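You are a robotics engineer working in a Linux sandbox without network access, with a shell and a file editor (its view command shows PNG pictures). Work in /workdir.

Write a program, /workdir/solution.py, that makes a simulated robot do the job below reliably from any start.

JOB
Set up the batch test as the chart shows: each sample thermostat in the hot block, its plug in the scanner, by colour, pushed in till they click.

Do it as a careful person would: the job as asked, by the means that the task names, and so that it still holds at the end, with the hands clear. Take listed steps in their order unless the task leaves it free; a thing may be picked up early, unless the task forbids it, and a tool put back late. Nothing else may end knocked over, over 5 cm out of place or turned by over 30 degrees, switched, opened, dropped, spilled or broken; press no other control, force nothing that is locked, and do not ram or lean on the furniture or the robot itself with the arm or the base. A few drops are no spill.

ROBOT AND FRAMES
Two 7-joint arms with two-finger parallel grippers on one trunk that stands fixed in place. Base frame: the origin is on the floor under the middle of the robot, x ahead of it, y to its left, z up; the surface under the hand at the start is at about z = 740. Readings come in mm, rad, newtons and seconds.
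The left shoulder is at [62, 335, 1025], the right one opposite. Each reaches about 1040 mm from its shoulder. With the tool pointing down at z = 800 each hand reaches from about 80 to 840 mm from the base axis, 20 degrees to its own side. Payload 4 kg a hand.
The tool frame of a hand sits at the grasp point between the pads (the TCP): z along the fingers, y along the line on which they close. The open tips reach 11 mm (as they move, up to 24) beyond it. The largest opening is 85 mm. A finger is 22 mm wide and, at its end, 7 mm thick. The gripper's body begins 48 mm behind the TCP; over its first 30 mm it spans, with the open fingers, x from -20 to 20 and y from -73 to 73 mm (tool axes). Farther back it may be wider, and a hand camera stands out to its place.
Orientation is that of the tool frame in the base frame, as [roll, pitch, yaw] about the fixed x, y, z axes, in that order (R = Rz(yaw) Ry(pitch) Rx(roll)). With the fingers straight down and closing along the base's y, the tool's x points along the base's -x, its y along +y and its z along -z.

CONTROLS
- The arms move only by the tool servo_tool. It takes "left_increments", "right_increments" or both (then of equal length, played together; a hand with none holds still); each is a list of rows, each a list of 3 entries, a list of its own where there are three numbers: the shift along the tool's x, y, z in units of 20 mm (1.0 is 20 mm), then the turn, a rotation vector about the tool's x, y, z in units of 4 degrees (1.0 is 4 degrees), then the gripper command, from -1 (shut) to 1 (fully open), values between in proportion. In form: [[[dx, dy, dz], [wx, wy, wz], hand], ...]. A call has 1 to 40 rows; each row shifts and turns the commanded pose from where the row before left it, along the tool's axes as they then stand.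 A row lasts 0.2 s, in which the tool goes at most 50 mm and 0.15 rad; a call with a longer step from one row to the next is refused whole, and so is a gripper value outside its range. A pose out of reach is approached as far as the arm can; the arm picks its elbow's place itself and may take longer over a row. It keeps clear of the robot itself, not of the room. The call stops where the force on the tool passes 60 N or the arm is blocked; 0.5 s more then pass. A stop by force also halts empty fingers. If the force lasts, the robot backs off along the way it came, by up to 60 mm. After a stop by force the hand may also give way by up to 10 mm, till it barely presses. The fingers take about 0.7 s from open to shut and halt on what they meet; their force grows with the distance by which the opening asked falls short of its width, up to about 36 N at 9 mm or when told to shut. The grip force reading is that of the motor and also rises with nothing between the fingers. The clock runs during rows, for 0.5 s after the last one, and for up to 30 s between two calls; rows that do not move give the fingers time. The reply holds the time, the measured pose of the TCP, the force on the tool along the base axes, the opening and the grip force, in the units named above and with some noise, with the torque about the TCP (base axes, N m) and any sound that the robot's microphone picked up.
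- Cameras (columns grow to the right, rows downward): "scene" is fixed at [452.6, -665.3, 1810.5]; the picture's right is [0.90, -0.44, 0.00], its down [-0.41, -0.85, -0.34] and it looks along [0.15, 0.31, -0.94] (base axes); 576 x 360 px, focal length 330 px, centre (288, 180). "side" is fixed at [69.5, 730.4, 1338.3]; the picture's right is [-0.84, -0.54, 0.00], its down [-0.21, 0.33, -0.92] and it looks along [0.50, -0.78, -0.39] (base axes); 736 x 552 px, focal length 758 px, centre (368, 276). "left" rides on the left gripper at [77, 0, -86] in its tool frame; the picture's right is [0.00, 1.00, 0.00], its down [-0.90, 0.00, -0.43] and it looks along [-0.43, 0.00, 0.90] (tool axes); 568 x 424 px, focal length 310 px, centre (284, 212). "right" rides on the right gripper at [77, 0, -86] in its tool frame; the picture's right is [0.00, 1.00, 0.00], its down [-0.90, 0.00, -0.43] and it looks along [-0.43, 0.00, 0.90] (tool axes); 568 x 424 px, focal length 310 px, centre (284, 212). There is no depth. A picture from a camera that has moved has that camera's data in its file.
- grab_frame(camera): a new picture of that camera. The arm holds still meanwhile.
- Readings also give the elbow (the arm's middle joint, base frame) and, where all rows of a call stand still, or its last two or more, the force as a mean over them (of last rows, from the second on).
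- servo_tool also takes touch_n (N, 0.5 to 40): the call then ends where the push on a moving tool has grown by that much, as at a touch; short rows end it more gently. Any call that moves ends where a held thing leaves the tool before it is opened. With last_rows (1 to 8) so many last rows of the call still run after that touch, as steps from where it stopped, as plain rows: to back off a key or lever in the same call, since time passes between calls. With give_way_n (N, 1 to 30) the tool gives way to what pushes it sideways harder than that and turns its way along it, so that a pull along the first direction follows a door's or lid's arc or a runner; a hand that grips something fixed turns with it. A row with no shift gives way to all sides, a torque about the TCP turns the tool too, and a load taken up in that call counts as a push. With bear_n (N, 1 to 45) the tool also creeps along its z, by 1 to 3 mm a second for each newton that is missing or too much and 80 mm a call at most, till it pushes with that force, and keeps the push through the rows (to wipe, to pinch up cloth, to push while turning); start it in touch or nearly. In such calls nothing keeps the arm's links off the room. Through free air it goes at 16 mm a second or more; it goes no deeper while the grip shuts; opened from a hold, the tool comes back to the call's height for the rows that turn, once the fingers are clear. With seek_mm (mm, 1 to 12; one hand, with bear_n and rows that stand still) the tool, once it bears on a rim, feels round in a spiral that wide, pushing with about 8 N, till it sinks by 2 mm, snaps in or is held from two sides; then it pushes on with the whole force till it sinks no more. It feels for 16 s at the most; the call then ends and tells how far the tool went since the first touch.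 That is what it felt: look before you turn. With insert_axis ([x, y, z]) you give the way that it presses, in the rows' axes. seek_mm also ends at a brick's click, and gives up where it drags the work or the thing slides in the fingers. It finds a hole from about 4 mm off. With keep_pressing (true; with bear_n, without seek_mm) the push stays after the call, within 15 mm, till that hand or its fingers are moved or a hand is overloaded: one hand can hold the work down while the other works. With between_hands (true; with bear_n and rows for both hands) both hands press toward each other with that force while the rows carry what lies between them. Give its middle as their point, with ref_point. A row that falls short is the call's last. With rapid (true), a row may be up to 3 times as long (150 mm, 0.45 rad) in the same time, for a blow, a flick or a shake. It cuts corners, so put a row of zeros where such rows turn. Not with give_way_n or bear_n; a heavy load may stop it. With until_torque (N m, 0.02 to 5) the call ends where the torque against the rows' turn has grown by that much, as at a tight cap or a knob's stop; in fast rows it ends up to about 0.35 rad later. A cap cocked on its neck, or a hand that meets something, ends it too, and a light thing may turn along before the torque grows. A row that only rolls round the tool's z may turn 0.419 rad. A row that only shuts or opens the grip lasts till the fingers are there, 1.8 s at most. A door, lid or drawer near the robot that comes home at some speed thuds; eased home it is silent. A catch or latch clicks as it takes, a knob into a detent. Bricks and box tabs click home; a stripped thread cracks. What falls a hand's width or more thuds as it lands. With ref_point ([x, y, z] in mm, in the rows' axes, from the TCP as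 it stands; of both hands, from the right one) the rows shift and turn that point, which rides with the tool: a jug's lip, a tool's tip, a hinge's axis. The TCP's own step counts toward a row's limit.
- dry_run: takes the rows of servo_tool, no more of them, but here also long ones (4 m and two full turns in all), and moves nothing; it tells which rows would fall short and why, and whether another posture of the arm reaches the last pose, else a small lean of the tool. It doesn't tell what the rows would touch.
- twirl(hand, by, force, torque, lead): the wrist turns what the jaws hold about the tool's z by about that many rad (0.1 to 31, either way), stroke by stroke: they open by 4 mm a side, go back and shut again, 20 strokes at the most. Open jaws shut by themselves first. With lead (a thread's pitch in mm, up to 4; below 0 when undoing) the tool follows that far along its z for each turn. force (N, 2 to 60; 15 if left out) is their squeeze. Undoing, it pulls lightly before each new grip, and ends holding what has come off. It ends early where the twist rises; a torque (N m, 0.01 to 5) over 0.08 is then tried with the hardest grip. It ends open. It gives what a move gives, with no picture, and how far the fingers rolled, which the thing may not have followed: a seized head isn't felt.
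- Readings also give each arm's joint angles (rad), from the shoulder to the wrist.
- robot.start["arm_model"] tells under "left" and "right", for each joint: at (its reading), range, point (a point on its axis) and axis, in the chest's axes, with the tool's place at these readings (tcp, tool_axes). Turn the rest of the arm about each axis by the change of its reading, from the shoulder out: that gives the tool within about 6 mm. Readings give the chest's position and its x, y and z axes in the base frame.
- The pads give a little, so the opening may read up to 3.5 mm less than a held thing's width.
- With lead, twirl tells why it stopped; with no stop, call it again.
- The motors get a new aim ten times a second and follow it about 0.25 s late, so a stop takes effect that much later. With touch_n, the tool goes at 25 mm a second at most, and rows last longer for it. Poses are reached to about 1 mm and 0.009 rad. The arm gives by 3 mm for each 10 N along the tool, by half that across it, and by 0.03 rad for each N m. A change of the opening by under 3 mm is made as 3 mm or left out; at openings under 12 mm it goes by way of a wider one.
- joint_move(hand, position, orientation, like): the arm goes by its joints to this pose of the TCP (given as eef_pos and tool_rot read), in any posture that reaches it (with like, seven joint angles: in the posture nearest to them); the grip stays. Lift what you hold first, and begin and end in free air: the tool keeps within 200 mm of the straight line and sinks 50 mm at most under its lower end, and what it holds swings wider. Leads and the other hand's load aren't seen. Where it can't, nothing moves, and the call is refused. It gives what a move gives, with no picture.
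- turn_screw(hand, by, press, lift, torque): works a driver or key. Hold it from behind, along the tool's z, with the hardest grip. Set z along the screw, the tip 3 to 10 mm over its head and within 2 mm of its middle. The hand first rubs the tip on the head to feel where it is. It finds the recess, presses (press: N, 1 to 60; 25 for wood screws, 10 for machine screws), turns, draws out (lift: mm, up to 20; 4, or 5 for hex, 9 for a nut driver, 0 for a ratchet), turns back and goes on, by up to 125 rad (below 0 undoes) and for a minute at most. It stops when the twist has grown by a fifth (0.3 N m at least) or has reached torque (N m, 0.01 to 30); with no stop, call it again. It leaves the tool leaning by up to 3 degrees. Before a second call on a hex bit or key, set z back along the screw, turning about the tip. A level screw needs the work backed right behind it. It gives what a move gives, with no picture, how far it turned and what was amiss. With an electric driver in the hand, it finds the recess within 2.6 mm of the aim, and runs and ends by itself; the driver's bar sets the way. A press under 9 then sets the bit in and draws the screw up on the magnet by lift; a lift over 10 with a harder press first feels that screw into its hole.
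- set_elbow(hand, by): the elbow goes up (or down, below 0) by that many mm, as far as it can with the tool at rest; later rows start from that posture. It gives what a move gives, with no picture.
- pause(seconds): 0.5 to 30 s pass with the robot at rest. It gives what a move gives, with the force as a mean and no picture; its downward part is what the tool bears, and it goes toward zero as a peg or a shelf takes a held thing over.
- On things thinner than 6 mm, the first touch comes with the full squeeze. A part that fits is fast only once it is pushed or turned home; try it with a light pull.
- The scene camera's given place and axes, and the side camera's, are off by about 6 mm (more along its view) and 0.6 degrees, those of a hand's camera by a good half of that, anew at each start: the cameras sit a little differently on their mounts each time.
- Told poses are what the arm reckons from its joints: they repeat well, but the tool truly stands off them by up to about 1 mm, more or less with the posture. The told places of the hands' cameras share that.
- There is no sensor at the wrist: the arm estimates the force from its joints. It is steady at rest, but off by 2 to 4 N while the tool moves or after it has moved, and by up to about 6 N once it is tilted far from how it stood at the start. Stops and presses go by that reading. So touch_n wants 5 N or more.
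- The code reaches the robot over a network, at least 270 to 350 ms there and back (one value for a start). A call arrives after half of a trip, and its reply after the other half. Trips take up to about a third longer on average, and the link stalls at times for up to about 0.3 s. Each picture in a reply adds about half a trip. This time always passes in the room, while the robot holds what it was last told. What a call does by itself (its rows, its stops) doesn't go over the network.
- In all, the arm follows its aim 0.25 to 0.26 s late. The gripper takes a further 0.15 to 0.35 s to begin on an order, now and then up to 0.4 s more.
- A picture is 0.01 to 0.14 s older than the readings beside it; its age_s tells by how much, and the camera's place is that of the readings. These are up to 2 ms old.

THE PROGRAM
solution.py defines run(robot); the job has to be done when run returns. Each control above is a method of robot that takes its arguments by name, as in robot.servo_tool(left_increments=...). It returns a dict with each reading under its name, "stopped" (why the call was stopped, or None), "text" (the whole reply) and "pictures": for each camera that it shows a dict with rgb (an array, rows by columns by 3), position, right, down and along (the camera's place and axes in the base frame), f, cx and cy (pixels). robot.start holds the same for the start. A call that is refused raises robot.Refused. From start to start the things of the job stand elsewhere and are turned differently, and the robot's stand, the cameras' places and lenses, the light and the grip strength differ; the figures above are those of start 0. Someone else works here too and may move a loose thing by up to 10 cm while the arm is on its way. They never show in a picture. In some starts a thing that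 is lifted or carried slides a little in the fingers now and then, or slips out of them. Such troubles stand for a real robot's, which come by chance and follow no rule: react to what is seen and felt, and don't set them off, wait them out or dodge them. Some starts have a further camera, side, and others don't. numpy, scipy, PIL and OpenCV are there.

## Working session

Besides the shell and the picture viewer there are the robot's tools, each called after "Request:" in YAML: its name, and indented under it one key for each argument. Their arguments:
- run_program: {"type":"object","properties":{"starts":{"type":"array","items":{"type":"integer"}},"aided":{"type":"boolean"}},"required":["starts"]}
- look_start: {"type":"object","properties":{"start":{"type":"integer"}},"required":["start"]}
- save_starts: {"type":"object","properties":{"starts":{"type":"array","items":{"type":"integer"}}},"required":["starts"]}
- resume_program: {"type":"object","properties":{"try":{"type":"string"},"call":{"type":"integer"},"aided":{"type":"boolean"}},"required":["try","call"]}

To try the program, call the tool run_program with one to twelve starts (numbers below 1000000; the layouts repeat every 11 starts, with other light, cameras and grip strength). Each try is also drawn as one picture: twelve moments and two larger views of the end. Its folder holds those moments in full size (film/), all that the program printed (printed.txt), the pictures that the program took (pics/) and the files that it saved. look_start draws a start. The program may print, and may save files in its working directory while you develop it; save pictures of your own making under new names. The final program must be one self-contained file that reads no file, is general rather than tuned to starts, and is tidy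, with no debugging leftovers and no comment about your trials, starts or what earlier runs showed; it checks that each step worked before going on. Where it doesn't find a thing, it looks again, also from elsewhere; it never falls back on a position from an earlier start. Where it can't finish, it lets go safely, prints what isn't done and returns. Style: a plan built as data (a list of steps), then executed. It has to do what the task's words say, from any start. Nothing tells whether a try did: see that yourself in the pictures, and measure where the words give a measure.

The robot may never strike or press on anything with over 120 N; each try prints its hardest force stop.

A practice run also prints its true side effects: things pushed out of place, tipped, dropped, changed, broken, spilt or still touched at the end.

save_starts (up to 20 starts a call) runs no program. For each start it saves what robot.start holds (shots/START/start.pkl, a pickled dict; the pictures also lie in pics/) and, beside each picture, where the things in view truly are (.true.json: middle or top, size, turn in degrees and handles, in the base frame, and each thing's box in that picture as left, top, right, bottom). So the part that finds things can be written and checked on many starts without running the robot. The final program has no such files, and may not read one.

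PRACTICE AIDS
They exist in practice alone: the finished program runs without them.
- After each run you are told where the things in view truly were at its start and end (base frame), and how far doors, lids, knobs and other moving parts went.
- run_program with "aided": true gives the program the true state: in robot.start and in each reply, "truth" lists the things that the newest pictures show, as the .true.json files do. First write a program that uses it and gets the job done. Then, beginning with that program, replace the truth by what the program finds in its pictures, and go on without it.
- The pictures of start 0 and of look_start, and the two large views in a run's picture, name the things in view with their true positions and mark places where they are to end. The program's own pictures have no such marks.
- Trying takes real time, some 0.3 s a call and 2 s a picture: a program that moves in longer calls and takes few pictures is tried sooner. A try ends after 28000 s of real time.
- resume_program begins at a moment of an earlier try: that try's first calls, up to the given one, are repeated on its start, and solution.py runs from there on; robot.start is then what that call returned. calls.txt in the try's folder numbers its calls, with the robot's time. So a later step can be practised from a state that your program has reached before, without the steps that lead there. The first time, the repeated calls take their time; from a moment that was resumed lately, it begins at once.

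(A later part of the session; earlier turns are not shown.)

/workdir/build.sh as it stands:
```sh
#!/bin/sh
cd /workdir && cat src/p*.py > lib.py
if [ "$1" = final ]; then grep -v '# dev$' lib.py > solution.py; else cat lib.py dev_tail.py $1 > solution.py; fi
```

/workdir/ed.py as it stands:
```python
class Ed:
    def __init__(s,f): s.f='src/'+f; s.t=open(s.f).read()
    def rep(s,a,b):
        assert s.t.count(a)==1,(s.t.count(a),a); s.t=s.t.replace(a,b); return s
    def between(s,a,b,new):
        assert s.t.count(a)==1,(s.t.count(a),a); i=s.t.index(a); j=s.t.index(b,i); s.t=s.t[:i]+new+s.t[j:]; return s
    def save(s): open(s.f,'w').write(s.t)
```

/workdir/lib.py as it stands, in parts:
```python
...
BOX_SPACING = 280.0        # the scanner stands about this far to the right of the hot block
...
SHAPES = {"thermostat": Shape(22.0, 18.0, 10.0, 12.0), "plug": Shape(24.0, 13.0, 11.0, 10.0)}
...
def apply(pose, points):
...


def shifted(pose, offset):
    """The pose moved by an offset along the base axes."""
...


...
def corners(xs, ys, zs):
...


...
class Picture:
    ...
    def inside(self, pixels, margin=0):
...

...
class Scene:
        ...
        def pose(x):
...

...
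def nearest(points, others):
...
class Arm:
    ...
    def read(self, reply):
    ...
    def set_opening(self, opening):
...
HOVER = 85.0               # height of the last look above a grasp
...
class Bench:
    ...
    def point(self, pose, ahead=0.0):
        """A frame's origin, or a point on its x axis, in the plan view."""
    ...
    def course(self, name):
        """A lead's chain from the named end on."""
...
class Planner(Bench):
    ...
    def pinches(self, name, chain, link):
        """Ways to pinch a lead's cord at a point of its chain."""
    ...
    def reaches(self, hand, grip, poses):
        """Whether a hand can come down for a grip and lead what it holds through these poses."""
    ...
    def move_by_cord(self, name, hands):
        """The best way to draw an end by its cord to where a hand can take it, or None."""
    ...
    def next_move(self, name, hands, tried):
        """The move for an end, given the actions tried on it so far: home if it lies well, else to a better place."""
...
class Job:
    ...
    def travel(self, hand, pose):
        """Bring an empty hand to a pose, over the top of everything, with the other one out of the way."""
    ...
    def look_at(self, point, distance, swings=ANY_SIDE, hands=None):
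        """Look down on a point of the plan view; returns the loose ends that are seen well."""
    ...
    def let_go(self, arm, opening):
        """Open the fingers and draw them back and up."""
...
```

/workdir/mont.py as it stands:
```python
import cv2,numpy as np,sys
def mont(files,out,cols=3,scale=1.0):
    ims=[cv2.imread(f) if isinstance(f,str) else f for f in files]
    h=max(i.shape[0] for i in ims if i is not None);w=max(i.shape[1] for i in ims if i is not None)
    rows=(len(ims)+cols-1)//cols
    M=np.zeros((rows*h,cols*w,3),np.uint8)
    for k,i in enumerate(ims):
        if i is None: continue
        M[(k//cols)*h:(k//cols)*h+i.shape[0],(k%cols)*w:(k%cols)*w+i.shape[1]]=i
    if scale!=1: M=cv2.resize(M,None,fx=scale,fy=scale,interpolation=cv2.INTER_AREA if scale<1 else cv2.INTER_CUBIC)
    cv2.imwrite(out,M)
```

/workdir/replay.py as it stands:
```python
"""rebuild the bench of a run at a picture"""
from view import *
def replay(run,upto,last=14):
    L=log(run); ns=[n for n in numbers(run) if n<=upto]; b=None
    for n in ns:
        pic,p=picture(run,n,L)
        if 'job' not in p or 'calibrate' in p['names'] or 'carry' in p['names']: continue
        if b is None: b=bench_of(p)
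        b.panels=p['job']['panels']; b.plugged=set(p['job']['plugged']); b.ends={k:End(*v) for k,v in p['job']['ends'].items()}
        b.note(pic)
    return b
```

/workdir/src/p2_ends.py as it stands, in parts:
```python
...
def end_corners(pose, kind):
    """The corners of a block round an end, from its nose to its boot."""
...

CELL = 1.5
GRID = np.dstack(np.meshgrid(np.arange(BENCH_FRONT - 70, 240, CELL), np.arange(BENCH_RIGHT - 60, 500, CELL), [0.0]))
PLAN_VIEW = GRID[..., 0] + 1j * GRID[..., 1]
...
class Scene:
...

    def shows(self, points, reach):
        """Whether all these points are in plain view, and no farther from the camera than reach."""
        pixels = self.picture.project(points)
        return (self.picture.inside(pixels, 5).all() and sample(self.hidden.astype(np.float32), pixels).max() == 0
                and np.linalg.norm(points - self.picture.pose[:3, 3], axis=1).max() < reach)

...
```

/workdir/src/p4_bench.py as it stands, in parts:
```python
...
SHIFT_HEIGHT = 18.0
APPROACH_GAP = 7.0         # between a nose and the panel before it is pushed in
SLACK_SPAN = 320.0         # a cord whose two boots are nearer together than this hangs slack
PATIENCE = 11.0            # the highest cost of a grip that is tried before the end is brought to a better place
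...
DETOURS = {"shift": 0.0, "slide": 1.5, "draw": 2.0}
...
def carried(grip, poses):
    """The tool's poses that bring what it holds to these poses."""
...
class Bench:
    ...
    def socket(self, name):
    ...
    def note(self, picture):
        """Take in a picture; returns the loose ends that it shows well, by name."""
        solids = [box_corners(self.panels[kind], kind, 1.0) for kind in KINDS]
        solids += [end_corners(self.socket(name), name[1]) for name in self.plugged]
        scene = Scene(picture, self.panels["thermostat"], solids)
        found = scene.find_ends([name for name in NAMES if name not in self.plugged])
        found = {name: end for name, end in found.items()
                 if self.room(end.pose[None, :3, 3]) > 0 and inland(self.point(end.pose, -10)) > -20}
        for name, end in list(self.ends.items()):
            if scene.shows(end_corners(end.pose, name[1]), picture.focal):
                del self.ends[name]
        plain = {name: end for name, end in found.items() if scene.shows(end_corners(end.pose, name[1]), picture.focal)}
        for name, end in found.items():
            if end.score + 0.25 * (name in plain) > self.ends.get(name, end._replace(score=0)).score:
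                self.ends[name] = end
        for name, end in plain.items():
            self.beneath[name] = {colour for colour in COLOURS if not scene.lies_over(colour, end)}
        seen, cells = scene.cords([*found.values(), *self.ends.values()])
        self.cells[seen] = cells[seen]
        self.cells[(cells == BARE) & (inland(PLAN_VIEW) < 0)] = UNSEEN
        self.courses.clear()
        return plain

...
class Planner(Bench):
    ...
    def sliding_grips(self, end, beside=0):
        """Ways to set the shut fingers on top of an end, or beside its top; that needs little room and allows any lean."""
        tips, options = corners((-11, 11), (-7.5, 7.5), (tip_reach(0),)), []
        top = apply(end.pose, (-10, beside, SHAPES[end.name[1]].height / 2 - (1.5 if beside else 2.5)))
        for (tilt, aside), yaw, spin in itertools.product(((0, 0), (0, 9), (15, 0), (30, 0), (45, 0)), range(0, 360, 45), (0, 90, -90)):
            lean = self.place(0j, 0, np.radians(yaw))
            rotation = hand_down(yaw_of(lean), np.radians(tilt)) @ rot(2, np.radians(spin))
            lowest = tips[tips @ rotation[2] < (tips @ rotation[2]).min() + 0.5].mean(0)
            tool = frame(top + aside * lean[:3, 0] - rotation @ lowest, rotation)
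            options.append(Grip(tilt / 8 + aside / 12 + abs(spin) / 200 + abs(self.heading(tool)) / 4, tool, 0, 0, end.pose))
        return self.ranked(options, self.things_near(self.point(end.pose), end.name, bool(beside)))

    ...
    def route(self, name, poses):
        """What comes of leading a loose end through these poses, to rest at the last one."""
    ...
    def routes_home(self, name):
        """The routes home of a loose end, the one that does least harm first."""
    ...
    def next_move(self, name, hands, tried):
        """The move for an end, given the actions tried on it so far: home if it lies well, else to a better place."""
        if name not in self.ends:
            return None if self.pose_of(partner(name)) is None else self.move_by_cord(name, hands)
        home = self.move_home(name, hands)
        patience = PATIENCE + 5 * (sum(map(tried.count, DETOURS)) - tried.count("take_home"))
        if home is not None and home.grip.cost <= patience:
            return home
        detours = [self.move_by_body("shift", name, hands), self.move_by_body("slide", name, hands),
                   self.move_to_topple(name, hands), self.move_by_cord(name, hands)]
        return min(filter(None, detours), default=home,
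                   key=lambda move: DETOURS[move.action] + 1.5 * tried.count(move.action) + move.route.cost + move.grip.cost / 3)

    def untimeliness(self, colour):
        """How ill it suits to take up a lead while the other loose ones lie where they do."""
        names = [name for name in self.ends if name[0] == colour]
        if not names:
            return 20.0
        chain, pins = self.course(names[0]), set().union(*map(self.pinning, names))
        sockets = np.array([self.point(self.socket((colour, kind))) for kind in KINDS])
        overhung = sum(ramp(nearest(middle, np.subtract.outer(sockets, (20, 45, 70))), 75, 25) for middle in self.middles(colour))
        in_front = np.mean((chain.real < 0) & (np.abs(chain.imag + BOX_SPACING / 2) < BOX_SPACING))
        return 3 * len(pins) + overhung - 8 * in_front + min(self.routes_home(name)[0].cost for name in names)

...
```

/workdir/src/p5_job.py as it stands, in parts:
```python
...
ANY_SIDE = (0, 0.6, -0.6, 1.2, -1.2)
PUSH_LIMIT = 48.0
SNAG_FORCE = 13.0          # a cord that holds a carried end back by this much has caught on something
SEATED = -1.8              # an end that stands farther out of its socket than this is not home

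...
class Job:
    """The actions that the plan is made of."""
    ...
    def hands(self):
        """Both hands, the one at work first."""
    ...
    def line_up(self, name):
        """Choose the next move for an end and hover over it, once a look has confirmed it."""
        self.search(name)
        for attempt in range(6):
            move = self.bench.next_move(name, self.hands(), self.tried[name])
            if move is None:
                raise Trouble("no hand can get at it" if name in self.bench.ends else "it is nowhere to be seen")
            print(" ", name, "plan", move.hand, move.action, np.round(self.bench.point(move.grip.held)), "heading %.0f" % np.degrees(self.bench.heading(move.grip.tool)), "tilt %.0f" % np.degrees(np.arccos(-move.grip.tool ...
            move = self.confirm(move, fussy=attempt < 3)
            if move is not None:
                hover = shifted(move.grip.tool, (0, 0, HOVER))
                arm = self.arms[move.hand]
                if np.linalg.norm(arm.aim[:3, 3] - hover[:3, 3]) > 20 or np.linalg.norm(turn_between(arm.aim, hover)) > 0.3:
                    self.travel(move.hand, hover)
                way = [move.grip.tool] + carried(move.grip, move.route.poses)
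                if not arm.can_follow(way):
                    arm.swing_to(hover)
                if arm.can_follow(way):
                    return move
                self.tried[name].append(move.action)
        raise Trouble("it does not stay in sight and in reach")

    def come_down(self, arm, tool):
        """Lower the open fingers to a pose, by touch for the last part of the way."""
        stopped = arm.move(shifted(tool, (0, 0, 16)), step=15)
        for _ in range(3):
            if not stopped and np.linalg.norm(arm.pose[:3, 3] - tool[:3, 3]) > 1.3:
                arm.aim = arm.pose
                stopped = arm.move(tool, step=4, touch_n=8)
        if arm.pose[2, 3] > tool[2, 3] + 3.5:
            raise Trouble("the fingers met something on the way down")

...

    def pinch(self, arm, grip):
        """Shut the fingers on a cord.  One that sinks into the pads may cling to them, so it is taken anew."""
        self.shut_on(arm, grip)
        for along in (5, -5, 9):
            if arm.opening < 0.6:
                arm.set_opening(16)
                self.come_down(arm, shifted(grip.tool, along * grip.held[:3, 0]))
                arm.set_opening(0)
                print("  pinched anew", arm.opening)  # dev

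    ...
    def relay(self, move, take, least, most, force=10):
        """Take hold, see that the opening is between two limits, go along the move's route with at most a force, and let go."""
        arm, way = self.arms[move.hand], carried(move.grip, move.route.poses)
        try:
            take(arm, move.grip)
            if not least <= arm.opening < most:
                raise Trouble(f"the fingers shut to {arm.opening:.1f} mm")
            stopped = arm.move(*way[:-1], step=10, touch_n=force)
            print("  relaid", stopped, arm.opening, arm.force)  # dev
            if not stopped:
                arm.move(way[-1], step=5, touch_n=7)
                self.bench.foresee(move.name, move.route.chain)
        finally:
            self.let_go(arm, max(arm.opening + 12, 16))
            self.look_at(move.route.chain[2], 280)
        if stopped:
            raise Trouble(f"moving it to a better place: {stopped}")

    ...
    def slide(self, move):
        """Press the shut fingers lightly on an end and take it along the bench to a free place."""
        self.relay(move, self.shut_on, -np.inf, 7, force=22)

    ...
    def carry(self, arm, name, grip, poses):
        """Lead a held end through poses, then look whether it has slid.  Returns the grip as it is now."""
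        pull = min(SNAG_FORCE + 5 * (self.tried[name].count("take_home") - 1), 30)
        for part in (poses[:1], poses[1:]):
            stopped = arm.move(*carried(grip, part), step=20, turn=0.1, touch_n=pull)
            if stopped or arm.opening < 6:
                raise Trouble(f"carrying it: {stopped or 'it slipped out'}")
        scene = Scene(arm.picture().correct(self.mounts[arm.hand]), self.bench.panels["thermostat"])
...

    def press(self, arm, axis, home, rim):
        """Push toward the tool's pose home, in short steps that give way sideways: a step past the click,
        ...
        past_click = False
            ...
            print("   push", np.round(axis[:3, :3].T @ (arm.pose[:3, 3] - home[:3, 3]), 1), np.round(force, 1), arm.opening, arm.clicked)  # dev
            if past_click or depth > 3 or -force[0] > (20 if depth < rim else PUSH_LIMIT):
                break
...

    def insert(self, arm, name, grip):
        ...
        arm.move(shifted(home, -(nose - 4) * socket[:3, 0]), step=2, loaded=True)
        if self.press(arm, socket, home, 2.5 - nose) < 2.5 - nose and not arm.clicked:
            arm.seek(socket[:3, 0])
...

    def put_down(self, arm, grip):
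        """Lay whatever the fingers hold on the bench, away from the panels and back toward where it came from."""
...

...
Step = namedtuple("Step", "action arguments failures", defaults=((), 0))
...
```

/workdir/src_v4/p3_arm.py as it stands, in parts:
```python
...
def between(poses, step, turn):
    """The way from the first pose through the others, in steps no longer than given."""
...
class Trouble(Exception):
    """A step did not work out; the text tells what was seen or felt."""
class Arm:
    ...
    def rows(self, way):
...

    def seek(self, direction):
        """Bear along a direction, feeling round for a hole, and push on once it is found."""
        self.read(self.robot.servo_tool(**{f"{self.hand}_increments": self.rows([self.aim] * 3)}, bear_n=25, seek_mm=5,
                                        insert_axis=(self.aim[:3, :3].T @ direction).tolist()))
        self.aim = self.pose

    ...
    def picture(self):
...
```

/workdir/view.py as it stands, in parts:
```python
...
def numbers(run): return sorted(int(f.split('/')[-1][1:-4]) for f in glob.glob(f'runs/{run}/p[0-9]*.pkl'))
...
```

```bash
cd /workdir && cut -c1-200 runs/022_start34/dev.txt | grep -v "^ marks\|^ order" | sed 's/; the commanded.*//' | head -90; python - <<'E'
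from view import *
print(numbers('022_start34'))
E
```

```text
   .3 picture right connect/examine/look_at/picture_of None
   .6 picture right connect/examine/look_at/picture_of None
 pins {('red', 'thermostat'): set()} 0
  ('red', 'thermostat') plan right take_home (-91+170j) heading 55 tilt 25 opening 32 cost 1.0 route 0.00 [-70.+105.j -50.+105.j] z 62
   .9 picture right plug_in/line_up/confirm/picture_from None
   .14 picture left plug_in/line_up/confirm/look_at None
   .17 picture left plug_in/line_up/confirm/search None
  ('red', 'thermostat') plan right draw (-163-170j) heading -23 tilt 10 opening 24 cost 0.6 route 4.68 [-105.-370.j] z 18
   .22 picture right plug_in/line_up/confirm/picture_from None
   .29 servo_tool right plug_in/perform/draw/relay/move 634.6 [596.2, -210.4, 784.2] 1.6 [3.2, 3.0, 0.0] stopped in row 14 (right hand): the force on the tool changed by as much as was asked; the comm
  relaid stopped in row 14 (right hand): the force on the tool changed by as much as was asked
   .34 picture right plug_in/perform/draw/relay None
plug_in red thermostat: moving it to a better place: stopped in row 14 (right hand): the force on the tool changed by as much as was asked
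  ('red', 'thermostat') plan right draw (-135-208j) heading 23 tilt 10 opening 24 cost 0.6 route 3.24 [-175.-308.j] z 18
   .37 picture right plug_in/line_up/confirm/picture_from None
  relaid None 0.8 [ 1.4 -2.   0.6]
   .50 picture right plug_in/perform/draw/relay None
  ('red', 'thermostat') plan right take_home (-94-198j) heading 87 tilt 25 opening 26 cost 10.0 route 0.00 [-100.-172.j -120. -92.j -120.+105.j] z 62
   .53 picture right plug_in/line_up/confirm/picture_from None
   .62 picture right plug_in/perform/take_home/carry None
  in hand -0.75 0.39 18.4 [-0.1 -0.2  0.5]
   push [-12.7   1.2  -1.2] [-8.  -2.   0.2] 18.4 False
   push [-12.6   1.8  -1.1] [-12.2  -3.2   0.5] 18.4 False
   push [-11.9   2.7  -1.2] [-18.4  -4.1   0.3] 18.0 False
   push [-10.8   3.1  -1.2] [-19.8  -5.6   1.1] 18.0 False
   push [-8.3  3.5 -1.5] [-22.5  -5.4   0.5] 18.0 False
   push [-6.9  3.4 -1.6] [-24.8  -6.    1.5] 18.0 False
   push [-5.4  3.4 -1.8] [-27.  -5.   2.] 18.0 False
   push [-0.3  3.2 -1.9] [-23.5  -2.8   1. ] 18.0 False
   push [ 2.2  3.3 -1.9] [-22.4  -2.3   1.3] 18.0 False
   push [ 2.4  3.4 -1.8] [-28.7  -4.2   3.3] 18.0 False
   push [ 2.5  3.5 -1.7] [-30.7  -3.5   3.9] 18.0 False
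   push [ 2.6  3.5 -1.6] [-32.5  -3.2   4.2] 18.0 False
   push [ 2.7  3.6 -1.5] [-33.1  -1.8   3.4] 18.0 False
   push [ 3.2  3.9 -1.5] [-34.1  -0.7   4.2] 18.0 False
   .84 picture right plug_in/depth/depths/picture_of None
 depths thermostat {'red': (-13.0, -0.14)}
   .87 picture right plug_in/depth/depths/picture_of None
 depths thermostat {'red': (-13.0, -0.15)}
plug_in red thermostat: it did not stay in its socket
   .90 picture right plug_in/line_up/search/look_at None
   .93 picture right plug_in/line_up/search/look_at None
   .96 picture right plug_in/line_up/search/look_at None
   .99 picture right plug_in/line_up/search/look_at None
  ('red', 'thermostat') plan right take_home (-11+107j) heading -8 tilt 45 opening 26 cost 11.0 route 0.00 [-26.+107.j -70.+107.j -70.+105.j] z 62
   .102 picture right plug_in/line_up/confirm/look_at None
   .105 picture right plug_in/line_up/confirm/look_at None
  ('red', 'thermostat') plan right take_home (-13+106j) heading 4 tilt 45 opening 32 cost 5.0 route 0.00 [-27.+106.j -70.+106.j -70.+105.j] z 62
   .108 picture right plug_in/line_up/confirm/picture_from None
   .111 picture right plug_in/line_up/confirm/look_at None
  ('red', 'thermostat') plan right take_home (-13+107j) heading 3 tilt 45 opening 32 cost 5.0 route 0.00 [-27.+107.j -70.+107.j -70.+105.j] z 62
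   .114 picture right plug_in/line_up/confirm/picture_from None
   .117 picture right plug_in/line_up/confirm/look_at None
  ('red', 'thermostat') plan right take_home (-13+107j) heading 4 tilt 45 opening 32 cost 5.0 route 0.00 [-27.+107.j -70.+107.j -70.+105.j] z 62
   .120 picture right plug_in/line_up/confirm/picture_from None
   .123 picture right plug_in/line_up/confirm/look_at None
  ('red', 'thermostat') plan right take_home (-13+106j) heading 3 tilt 45 opening 32 cost 5.0 route 0.00 [-27.+106.j -70.+106.j -70.+105.j] z 62
   .126 picture right plug_in/line_up/confirm/picture_from None
   .129 picture right plug_in/line_up/confirm/look_at None
  ('red', 'thermostat') plan right take_home (-13+107j) heading 3 tilt 45 opening 32 cost 5.0 route 0.00 [-27.+107.j -70.+107.j -70.+105.j] z 62
   .132 picture right plug_in/line_up/confirm/picture_from None
   .135 picture right plug_in/line_up/confirm/look_at None
plug_in red thermostat: it does not stay in sight and in reach
Not done: red thermostat, green thermostat, green plug, white thermostat, white plug
[3, 6, 9, 14, 17, 22, 34, 37, 50, 53, 62, 84, 87, 90, 93, 96, 99, 102, 105, 108, 111, 114, 117, 120, 123, 126, 129, 132, 135]
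```

```bash
cd /workdir && python view.py 022_start34 22 34 50 53 62 84 105 108 111
```

```text
(no output)
```

View /workdir/v/a.png

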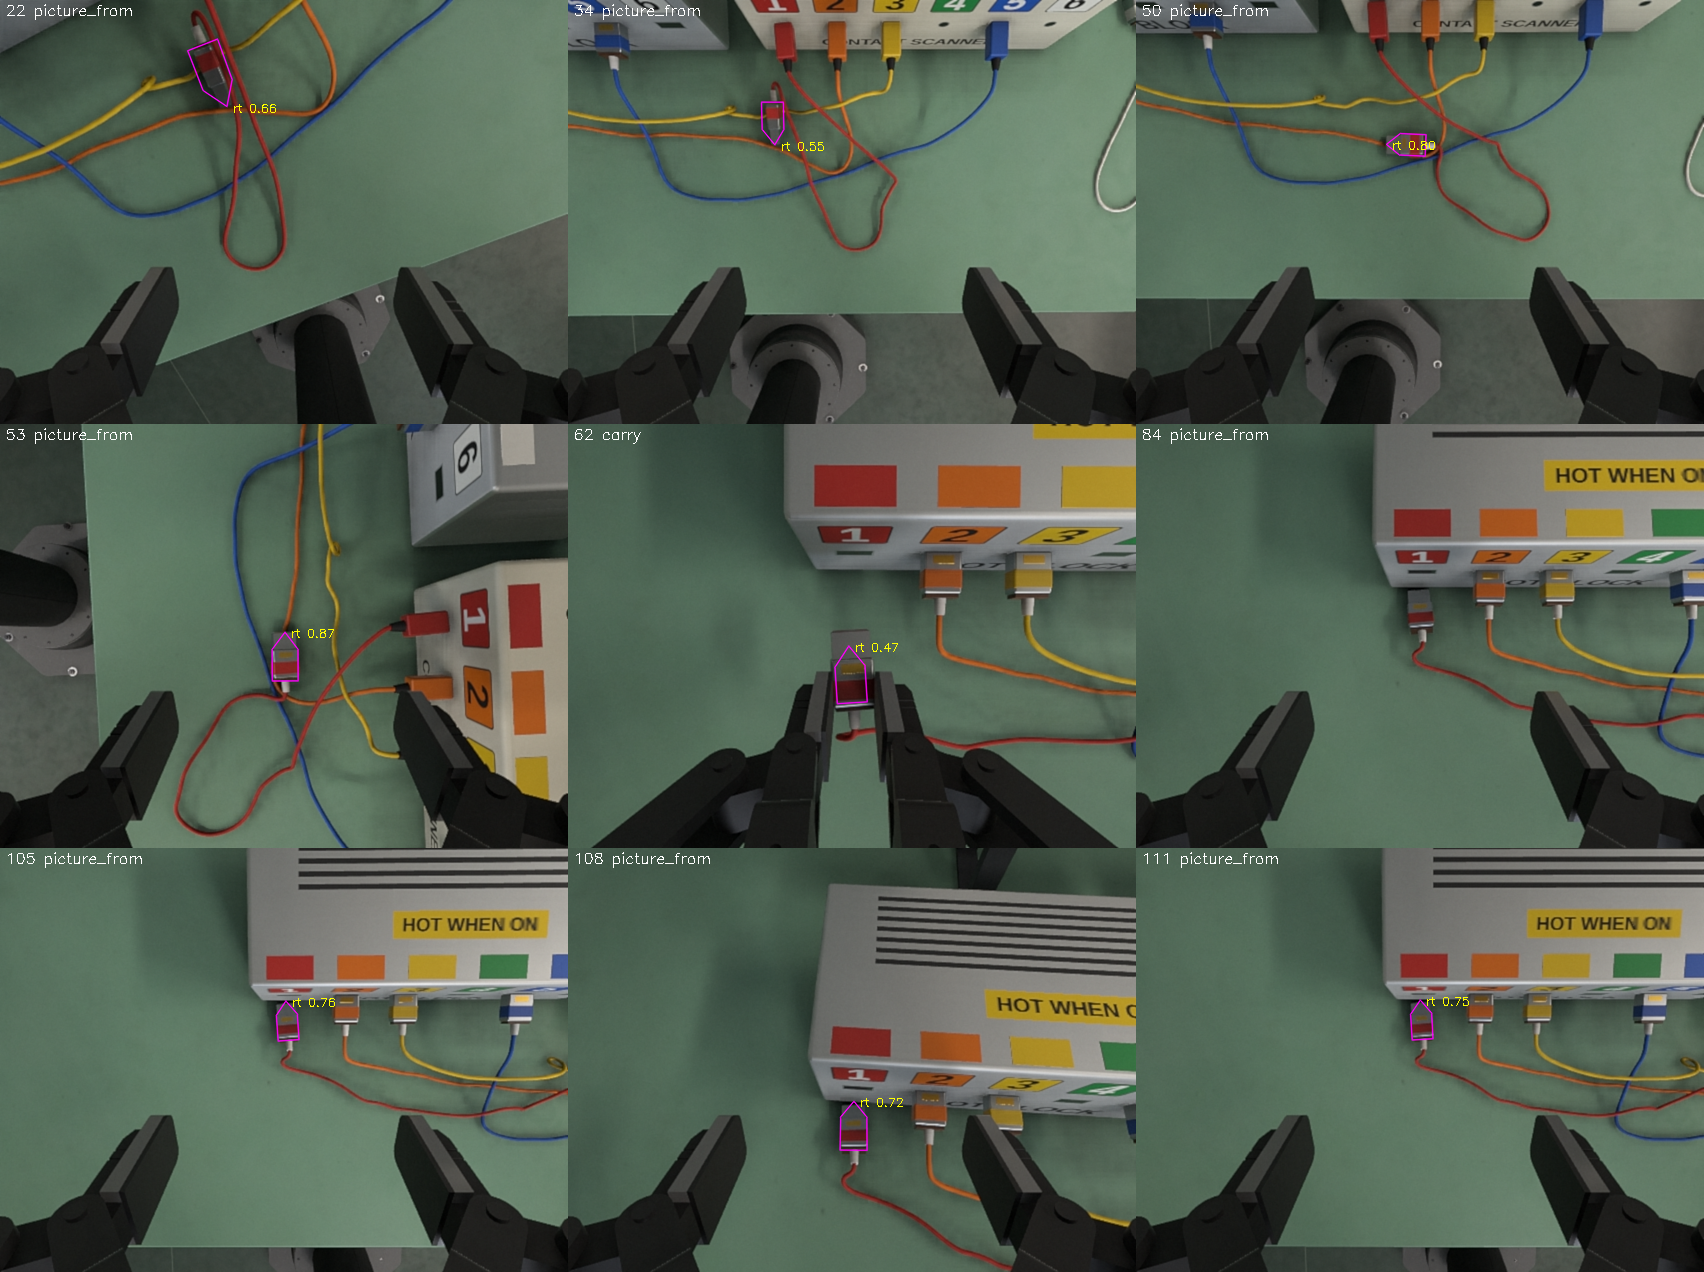

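```bash
cd /workdir && python - <<'E'
import re,glob
import numpy as np
for kind,rim in (('thermostat',-9.5),('plug',-7.5)):
    F=[]
    for f in sorted(glob.glob('runs/0[12][0-9]_start*/dev.txt')):
        for b in re.split(r"\n(?=  \('\w+', '\w+'\) plan)",open(f).read())[1:]:
            if kind not in b.split('\n')[0] or 'take_home' not in b.split('\n')[0]: continue
            P=re.findall(r"   push \[(.*?)\] \[(.*?)\] (\S+) (\w+)",b.split(' depths')[0])
            early=[(-float(p[1].split()[0]),float(p[0].split()[0])) for p in P if float(p[0].split()[0])<rim]
            if early:
                F.append(max(early)[0])
                if max(early)[0]>8.5: print(f[5:16],kind,early,'seek' in b)
    print(kind,len(F),np.percentile(F,[50,90,97]))
E
```

```text
013_start8/ thermostat [(3.7, -9.8), (8.8, -9.7)] False
019_start5/ thermostat [(4.8, -11.1), (10.0, -10.9)] False
019_start8/ thermostat [(6.7, -10.2), (10.7, -10.0)] False
021_start35 thermostat [(8.7, -11.7), (13.3, -11.6), (16.7, -11.5), (22.7, -11.3)] True
021_start35 thermostat [(5.9, -10.7), (9.8, -10.6), (15.9, -10.4), (21.7, -10.2)] True
022_start34 thermostat [(8.0, -12.7), (12.2, -12.6), (18.4, -11.9), (19.8, -10.8)] False
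thermostat 70 [ 4.6    6.84  19.163]
019_start10 plug [(9.4, -8.3)] False
019_start6/ plug [(5.6, -8.5), (9.9, -7.7)] False
021_start43 plug [(8.1, -9.4), (11.6, -7.6)] False
plug 96 [4.55 6.65 8.38]
```

```bash
cd /workdir && python - <<'E'
from ed import Ed
e=Ed('p5_job.py')
e.rep('''PUSH_LIMIT = 48.0
''','''PUSH_LIMIT = 48.0
RIM_FORCE = 12.0           # a nose that has not entered at this push stands on the socket's rim
''')
e.rep('(20 if depth < rim else PUSH_LIMIT)','(RIM_FORCE if depth < rim else PUSH_LIMIT)')
e.between('''        if self.press(arm, socket, home, 2.5 - nose) <''','''    def put_down''','''        for seeks in range(3):
            if self.press(arm, socket, home, 2.5 - nose) > 2.5 - nose or arm.clicked:
                return
            if seeks < 2:
                arm.seek(socket[:3, 0], 4 + 2 * seeks)
        raise Trouble("its nose did not find the socket")

''')
e.save()
e=Ed('p3_arm.py')
e.rep('''    def seek(self, direction):
        """Bear along a direction, feeling round for a hole, and push on once it is found."""
        self.read(self.robot.servo_tool(**{f"{self.hand}_increments": self.rows([self.aim] * 3)}, bear_n=25, seek_mm=5,
''','''    def seek(self, direction, width):
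        """Bear lightly along a direction, feeling round for a hole."""
        self.read(self.robot.servo_tool(**{f"{self.hand}_increments": self.rows([self.aim] * 3)}, bear_n=12, seek_mm=width,
''')
e.save()
e=Ed('p2_ends.py')
e.rep('''CELL = 1.5
''','''def end_top(pose, kind):
    """Points on the top of an end's body that have to be in view to tell its place well."""
    shape = SHAPES[kind]
    return apply(pose, corners((2 - shape.length, -4), (3 - shape.width / 2, shape.width / 2 - 3), (shape.height / 2,)))


CELL = 1.5
''')
e.save()
e=Ed('p4_bench.py')
e.rep('if scene.shows(end_corners(end.pose, name[1]), picture.focal)}','if scene.shows(end_top(end.pose, name[1]), picture.focal, 20)}')
e.rep('''            if scene.shows(end_corners(end.pose, name[1]), picture.focal):
                del''','''            if scene.shows(end_corners(end.pose, name[1]), picture.focal, 5):
                del''')
e.save()
e=Ed('p2_ends.py')
e.rep('''    def shows(self, points, reach):
        """Whether all these points are in plain view, and no farther from the camera than reach."""''','''    def shows(self, points, reach, margin):
        """Whether all these points are in plain view, inside a margin of pixels and no farther from the camera than reach."""''')
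e.rep('inside(pixels, 5)','inside(pixels, margin)')
e.save()
E
grep -n "shows(" src/*.py; ./build.sh x_all.py
```

```text
src/p2_ends.py:93:    def shows(self, points, reach, margin):
src/p4_bench.py:90:            if scene.shows(end_corners(end.pose, name[1]), picture.focal, 5):
src/p4_bench.py:92:        plain = {name: end for name, end in found.items() if scene.shows(end_top(end.pose, name[1]), picture.focal, 20)}
```

```bash
cd /workdir && python - <<'E'
from ed import Ed
e=Ed('p5_job.py')
e.rep('''            move = self.bench.next_move(name, self.hands(), self.tried[name])
            if move is None:
                raise''','''            move = self.bench.move_by_cord(name, self.hands()) if attempt == 4 else None      # the end will not show well
            move = move or self.bench.next_move(name, self.hands(), self.tried[name])
            if move is None:
                raise''')
e.save()
E
./build.sh x_all.py; head -3 runs/022_start34/calls.txt; tail -1 runs/022_start34/calls.txt
```

```text
1 7.0 s joint_move
2 14.1 s joint_move
3 14.5 s grab_frame
461 791.8 s grab_frame
```

Request:
resume_program:
  try: "021_start34"
  call: 326

```text
start 34: the program ran to its end; ended at 768 s after 93 calls; force stops 0; side effects: none; picture: runs/023_start34/film.png
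truly, at the start (base frame, mm): red test lead middle [515.0, 223.0, 740.0]; red sample thermostat middle [633.0, 240.0, 745.0], turned -92.0 degrees; red test plug middle [629.0, 197.0, 745.0], turned -92.0 degrees; orange test lead middle [688.0, -82.0, 742.0]; orange sample thermostat middle [681.0, 144.0, 745.0], turned 2.0 degrees; orange test plug middle [694.0, -307.0, 745.0], turned -178.0 degrees; yellow test lead middle [559.0, 350.0, 742.0]; yellow sample thermostat middle [673.0, 361.0, 745.0], turned -95.0 degrees; yellow test plug middle [667.0, 317.0, 745.0], turned -95.0 degrees; green test lead middle [646.0, -565.0, 742.0]; green sample thermostat middle [723.0, -475.0, 745.0], turned -51.0 degrees; green test plug middle [749.0, -510.0, 745.0], turned -51.0 degrees; blue test lead middle [591.0, -74.0, 742.0]; blue sample thermostat middle [625.0, 150.0, 745.0], turned -9.0 degrees; blue test plug middle [556.0, -297.0, 745.0], turned 171.0 degrees; white test lead middle [665.0, -428.0, 742.0]
truly, at the end (base frame, mm): red test lead middle [599.0, -187.0, 757.0]; red sample thermostat middle [618.0, -140.0, 747.0], turned 44.0 degrees; red test plug middle [717.0, -130.0, 785.0], turned -90.0 degrees; orange test lead middle [665.0, -43.0, 753.0]; orange sample thermostat middle [720.0, 118.0, 785.0], turned -90.0 degrees; orange test plug middle [717.0, -168.0, 785.0], turned -93.0 degrees; yellow test lead middle [672.0, -66.0, 767.0]; yellow sample thermostat middle [720.0, 75.0, 785.0], turned -90.0 degrees; yellow test plug middle [717.0, -206.0, 785.0], turned -90.0 degrees; green test lead middle [646.0, -565.0, 742.0]; green sample thermostat middle [723.0, -475.0, 745.0], turned -51.0 degrees; green test plug middle [749.0, -510.0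, 745.0], turned -51.0 degrees; blue test lead middle [634.0, -127.0, 754.0]; blue sample thermostat middle [720.0, -8.0, 785.0], turned -90.0 degrees; blue test plug middle [718.0, -282.0, 785.0], turned -90.0 degrees; white test lead middle [665.0, -428.0, 742.0]
plug_in red thermostat: the fingers met something on the way down
plug_in red thermostat: carrying it: stopped in row 5 (right hand): the force on the tool changed by as much a
plug_in red thermostat: carrying it: stopped in row 6 (right hand): the force on the tool changed by as much a
Not done: red thermostat, green thermostat, green plug, white thermostat, white plug
```

```bash
cd /workdir && cut -c1-200 runs/023_start34/dev.txt | grep -v "^ marks\|^ order" | sed 's/; the commanded.*//' | head -60; python - <<'E'
from view import *
ns=numbers('023_start34'); print(ns)
import os; os.system('python view.py 023_start34 '+' '.join(map(str,ns[-9:])))
E
```

```text
   .3 picture right connect/examine/look_at/picture_of None
   .6 picture right connect/examine/look_at/picture_of None
 pins {('red', 'thermostat'): set()} 0
  ('red', 'thermostat') plan right take_home (-91+170j) heading 55 tilt 25 opening 32 cost 1.0 route 0.00 [-70.+105.j -50.+105.j] z 62
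   .9 picture right plug_in/line_up/confirm/picture_from None
   .14 picture left plug_in/line_up/confirm/look_at None
   .17 picture left plug_in/line_up/confirm/search None
  ('red', 'thermostat') plan right draw (-140-141j) heading -17 tilt 25 opening 29 cost 2.6 route 5.28 [-175.-341.j] z 18
   .22 picture right plug_in/line_up/confirm/picture_from None
  relaid None 1.6 [-0.6  0.2 -0.8]
   .35 picture right plug_in/perform/draw/relay None
  ('red', 'thermostat') plan right take_home (-116-222j) heading 137 tilt 25 opening 32 cost 12.5 route 0.00 [-117.-193.j -120.-107.j -120.+105.j] z 62
   .38 picture right plug_in/line_up/confirm/picture_from None
  ('red', 'thermostat') plan right slide (-117-222j) heading -135 tilt 0 opening 0 cost 1.3 route 0.76 [-172.-222.j] z 5
   .41 picture right plug_in/line_up/confirm/picture_from None
   .47 servo_tool right plug_in/perform/slide/relay/shut_on/come_down/move 670.5 [610.9, -179.8, 776.0] 0.0 [-0.1, -0.8, 1.7] stopped in row 1 (right hand): the force on the tool changed by as much as
   .50 dry_run fly right hand would fall short: row 3, 4, 5, 6, 7 (row 3: joint 7 at its end (1 is at the shoulder); short by 26.0 mm and 0.611 rad; another posture of the arm reaches the last pose)
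   .52 joint_move right plug_in/perform/slide/relay/look_at/picture_of/picture_from/travel/fly/swing_to 687.4 [516.8, -187.4, 912.6] 85.2 [0.387, 0.363, 0.005, 1.96, 0.264, 0.508, -0.593] None None
   .54 picture right plug_in/perform/slide/relay None
plug_in red thermostat: the fingers met something on the way down
  ('red', 'thermostat') plan right take_home (-116-223j) heading 140 tilt 25 opening 32 cost 11.0 route 0.00 [-117.-195.j -120.-108.j -120.+105.j] z 62
   .57 picture right plug_in/line_up/confirm/picture_from None
  ('red', 'thermostat') plan right take_home (-117-224j) heading 139 tilt 25 opening 32 cost 16.8 route 0.00 [-118.-195.j -120.-109.j -120.+105.j] z 62
   .60 picture right plug_in/line_up/confirm/picture_from None
   .68 servo_tool right plug_in/perform/take_home/carry/move 713.3 [631.5, -123.7, 826.8] 18.0 [2.5, -4.2, 0.6] stopped in row 5 (right hand): the force on the tool changed by as much as was asked; th
   .75 picture right plug_in/perform/take_home/look_at None
plug_in red thermostat: carrying it: stopped in row 5 (right hand): the force on the tool changed by as much as was asked
  ('red', 'thermostat') plan right take_home (-116-210j) heading 139 tilt 25 opening 32 cost 12.8 route 0.00 [-117.-182.j -120.-100.j -120.+105.j] z 62
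   .78 picture right plug_in/line_up/confirm/picture_from None
   .86 servo_tool right plug_in/perform/take_home/carry/move 752.1 [635.7, -107.7, 822.3] 18.0 [3.1, -5.0, 0.0] stopped in row 6 (right hand): the force on the tool changed by as much as was asked; th
   .93 picture right plug_in/perform/take_home/look_at None
plug_in red thermostat: carrying it: stopped in row 6 (right hand): the force on the tool changed by as much as was asked
Not done: red thermostat, green thermostat, green plug, white thermostat, white plug
[3, 6, 9, 14, 17, 22, 35, 38, 41, 54, 57, 60, 75, 78, 93]
```

View /workdir/v/a.png

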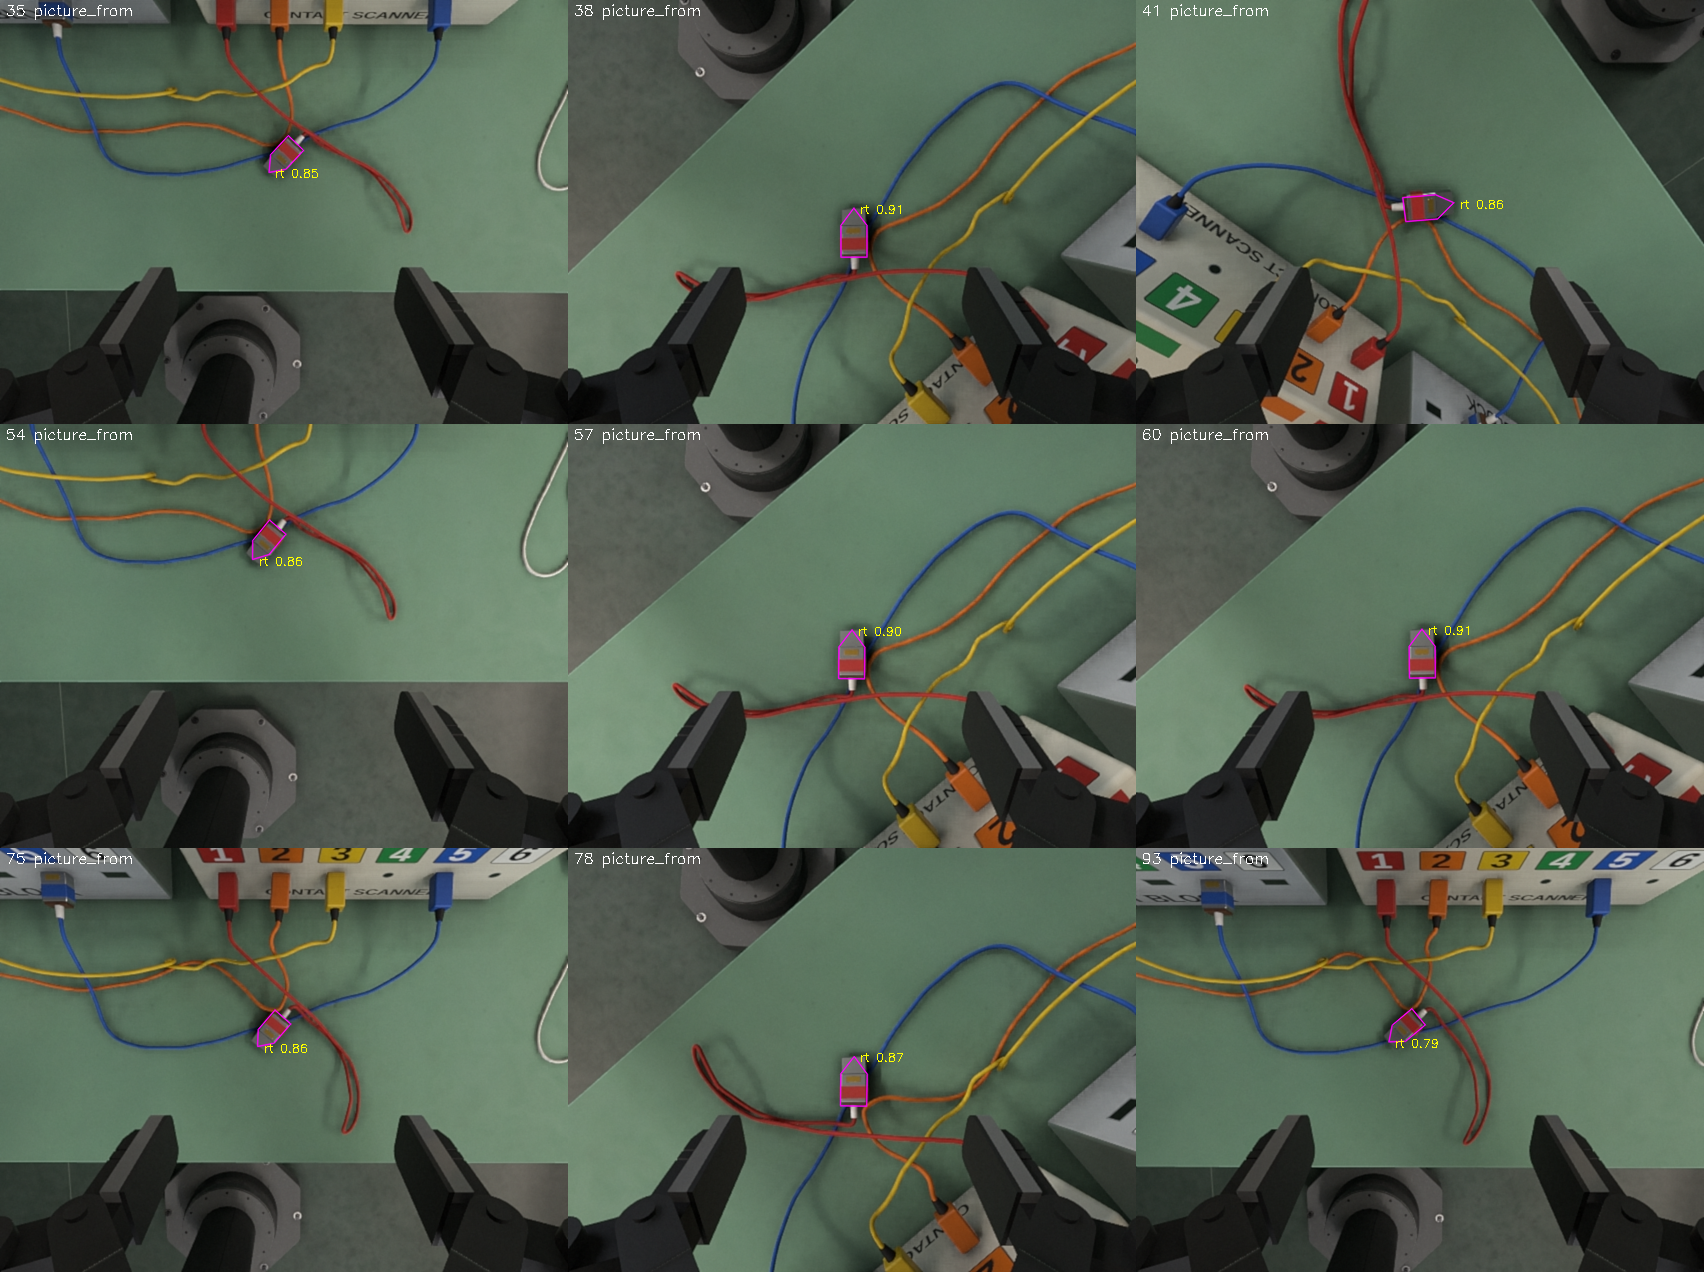

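```bash
cd /workdir && python - <<'E'
from ed import Ed
e=Ed('p5_job.py')
e.rep('''    def come_down(self, arm, tool):
        """Lower the open fingers to a pose, by touch for the last part of the way."""''','''    def come_down(self, arm, tool, leeway=3.5):
        """Lower the fingers to a pose, by touch for the last part of the way."""''')
e.rep('tool[2, 3] + 3.5:','tool[2, 3] + leeway:')
e.rep('''    def pinch(self, arm, grip):''','''    def rest_on(self, arm, grip):
        arm.set_opening(0)
        self.come_down(arm, grip.tool, leeway=10)

    def pinch(self, arm, grip):''')
e.rep('''        arm, way = self.arms[move.hand], carried(move.grip, move.route.poses)
        try:
            take(arm, move.grip)
''','''        arm = self.arms[move.hand]
        try:
            take(arm, move.grip)
            higher = max(arm.pose[2, 3] - move.grip.tool[2, 3] - SLIDING_PRESS, 0)         # it may lie on a cord
            way = [shifted(pose, (0, 0, higher)) for pose in carried(move.grip, move.route.poses)]
''')
e.rep('self.relay(move, self.shut_on, -np.inf, 7, force=22)','self.relay(move, self.rest_on, -np.inf, 7, force=22)')
e.rep('''("take_home") - 1), 30)''','''("take_home") - 1), 23)''')
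e.save()
e=Ed('p4_bench.py')
e.rep('''APPROACH_GAP =''','''SLIDING_PRESS = 2.5        # fingers that aim this far under an end's top press on it with a few newtons
APPROACH_GAP =''')
e.rep('(1.5 if beside else 2.5)','(1.5 if beside else SLIDING_PRESS)')
e.rep('''PATIENCE + 5 * (sum(map(tried.count, DETOURS)) - tried.count("take_home"))''','''max(PATIENCE + 5 * sum(map(tried.count, DETOURS)) - 12 * tried.count("take_home"), 4)''')
e.rep('''        return 3 * len(pins) + overhung - 8 * in_front + min(self.routes_home(name)[0].cost for name in names)''','''        remote = nearest(sockets.real.mean() - 0.5j * BOX_SPACING, chain) / 300         # the near ones lie in the way of the far ones
        return 3 * len(pins) + overhung - 8 * in_front + remote + min(self.routes_home(name)[0].cost for name in names)'''.replace('sockets.real.mean() - 0.5j * BOX_SPACING','-0.5j * BOX_SPACING'))
e.save()
E
cat > x_foo.py <<'E'

def make_plan():
    return [Step("restore"), Step("connect", ("red",)), Step("again"), Step("again")]


Job.again = lambda self: [Step("plug_in", (("red", "thermostat"),))] if ("red", "thermostat") not in self.done else []
_r0 = Job.restore


def _r1(self):
    _r0(self)
    self.begun = set(self.bench.plugged)


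Job.restore = _r1
E
python mkstate.py 021_start34 326 >/dev/null; cat x_state.py x_foo.py > x_all.py; ./build.sh x_all.py
```

```text
(no output)
```

Request:
resume_program:
  try: "021_start34"
  call: 326

```text
start 34: the program ran to its end; ended at 736 s after 79 calls; force stops 0; side effects: none; picture: runs/024_start34/film.png
truly, at the start (base frame, mm): red test lead middle [515.0, 223.0, 740.0]; red sample thermostat middle [633.0, 240.0, 745.0], turned -92.0 degrees; red test plug middle [629.0, 197.0, 745.0], turned -92.0 degrees; orange test lead middle [688.0, -82.0, 742.0]; orange sample thermostat middle [681.0, 144.0, 745.0], turned 2.0 degrees; orange test plug middle [694.0, -307.0, 745.0], turned -178.0 degrees; yellow test lead middle [559.0, 350.0, 742.0]; yellow sample thermostat middle [673.0, 361.0, 745.0], turned -95.0 degrees; yellow test plug middle [667.0, 317.0, 745.0], turned -95.0 degrees; green test lead middle [646.0, -565.0, 742.0]; green sample thermostat middle [723.0, -475.0, 745.0], turned -51.0 degrees; green test plug middle [749.0, -510.0, 745.0], turned -51.0 degrees; blue test lead middle [591.0, -74.0, 742.0]; blue sample thermostat middle [625.0, 150.0, 745.0], turned -9.0 degrees; blue test plug middle [556.0, -297.0, 745.0], turned 171.0 degrees; white test lead middle [665.0, -428.0, 742.0]
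truly, at the end (base frame, mm): red test lead middle [656.0, 18.0, 757.0]; red sample thermostat middle [720.0, 160.0, 785.0], turned -90.0 degrees; red test plug middle [717.0, -130.0, 785.0], turned -89.0 degrees; orange test lead middle [652.0, -50.0, 753.0]; orange sample thermostat middle [720.0, 118.0, 785.0], turned -91.0 degrees; orange test plug middle [718.0, -168.0, 785.0], turned -90.0 degrees; yellow test lead middle [668.0, -69.0, 767.0]; yellow sample thermostat middle [720.0, 75.0, 785.0], turned -90.0 degrees; yellow test plug middle [717.0, -206.0, 786.0], turned -90.0 degrees; green test lead middle [646.0, -565.0, 742.0]; green sample thermostat middle [723.0, -475.0, 745.0], turned -51.0 degrees; green test plug middle [749.0, -510.0, 745.0], turned -51.0 degrees; blue test lead middle [634.0, -127.0, 754.0]; blue sample thermostat middle [720.0, -8.0, 785.0], turned -90.0 degrees; blue test plug middle [718.0, -282.0, 785.0], turned -90.0 degrees; white test lead middle [665.0, -428.0, 742.0]
plug_in red thermostat: moving it to a better place: stopped in row 13 (right hand): the force on the tool cha
Not done: green thermostat, green plug, white thermostat, white plug
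```

```bash
cd /workdir && python mkstate.py 021_start35 189 | cut -c1-900; cat > x_foo.py <<'E'

def make_plan():
    return [Step("restore"), Step("prep"), Step("plug_in", (("blue", "thermostat"),)), Step("flip", (("red", "thermostat"),)), Step("plug_in", (("red", "thermostat"),))]


def _prep(self):
    self.pushed_home.discard(("blue", "thermostat")); self.done.discard(("blue", "thermostat"))


def _flip(self, name):
    b = self.bench
    self.look_at(b.point(b.ends[name].pose, -40), 220)
    chain = b.course(name)
    for grip in b.pinches(name, chain, 4):
        hand = next((h for h in self.hands() if b.reaches(h, grip, [])), None)
        if hand:
            break
    arm = self.travel(hand, shifted(grip.tool, (0, 0, HOVER)))
    self.pinch(arm, grip)
    ahead = b.ends[name].pose[:3, 0]
    up = shifted(grip.tool, (0, 0, 100) - 40 * ahead)
    arm.move(up, step=10)
    arm.move(shifted(up, (0, 0, -42)), step=6)
    arm.move(shifted(up, (0, 0, -60) + 40 * ahead), shifted(up, (0, 0, -95) + 62 * ahead), step=6)
    self.let_go(arm, 20)
    del b.ends[name]
    self.look_at(chain[3], 200)
    print(" flipped", b.ends.get(name))


Job.prep, Job.flip = _prep, _flip
E
cat x_state.py x_foo.py > x_all.py; ./build.sh x_all.py
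```

```text
[('blue', 'thermostat'), ('orange', 'plug'), ('orange', 'thermostat')] {('white', 'thermostat'): np.complex128(116-445j), ('green', 'plug'): np.complex128(-29-569j), ('green', 'thermostat'): np.complex128(-54-532j), ('white', 'plug'): np.complex128(138-483j), ('blue', 'plug'): np.complex128(-130-345j), ('yellow', 'plug'): np.complex128(17+189j), ('yellow', 'thermostat'): np.complex128(20+233j), ('red', 'plug'): np.complex128(-52+150j), ('red', 'thermostat'): np.complex128(-51+194j)}
```

Request:
resume_program:
  try: "021_start35"
  call: 189

```text
start 35: the program ran to its end; ended at 428 s after 72 calls; force stops 0; side effects: none; picture: runs/025_start35/film.png
truly, at the start (base frame, mm): red test lead middle [589.0, -193.0, 742.0]; red sample thermostat middle [686.0, -262.0, 745.0], turned -136.0 degrees; red test plug middle [652.0, -291.0, 745.0], turned -136.0 degrees; orange test lead middle [402.0, -517.0, 742.0]; orange sample thermostat middle [582.0, -381.0, 745.0], turned -53.0 degrees; orange test plug middle [221.0, -653.0, 745.0], turned 127.0 degrees; yellow test lead middle [700.0, -199.0, 742.0]; yellow sample thermostat middle [762.0, -285.0, 745.0], turned -139.0 degrees; yellow test plug middle [727.0, -312.0, 745.0], turned -139.0 degrees; green test lead middle [47.0, -772.0, 742.0]; green sample thermostat middle [166.0, -774.0, 745.0], turned -101.0 degrees; green test plug middle [155.0, -816.0, 745.0], turned -102.0 degrees; blue test lead middle [387.0, -401.0, 742.0]; blue sample thermostat middle [520.0, -218.0, 745.0], turned -36.0 degrees; blue test plug middle [254.0, -583.0, 745.0], turned 144.0 degrees; white test lead middle [247.0, -796.0, 742.0]
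truly, at the end (base frame, mm): red test lead middle [657.0, -278.0, 758.0]; red sample thermostat middle [658.0, -360.0, 785.0], turned 45.0 degrees; red test plug middle [652.0, -291.0, 745.0], turned -136.0 degrees; orange test lead middle [488.0, -471.0, 754.0]; orange sample thermostat middle [628.0, -390.0, 785.0], turned -135.0 degrees; orange test plug middle [424.0, -591.0, 785.0], turned -135.0 degrees; yellow test lead middle [700.0, -199.0, 742.0]; yellow sample thermostat middle [762.0, -285.0, 745.0], turned -139.0 degrees; yellow test plug middle [727.0, -312.0, 745.0], turned -139.0 degrees; green test lead middle [47.0, -772.0, 742.0]; green sample thermostat middle [166.0, -774.0, 745.0], turned -101.0 degrees; green test plug middle [155.0, -816.0, 745.0], turned -102.0 degrees; blue test lead middle [403.0, -440.0, 747.0]; blue sample thermostat middle [539.0, -479.0, 785.0], turned -135.0 degrees; blue test plug middle [258.0, -577.0, 745.0], turned 144.0 degrees; white test lead middle [247.0, -796.0, 742.0]
Not done: red plug, yellow thermostat, yellow plug, green thermostat, green plug, blue plug, white thermostat,
```

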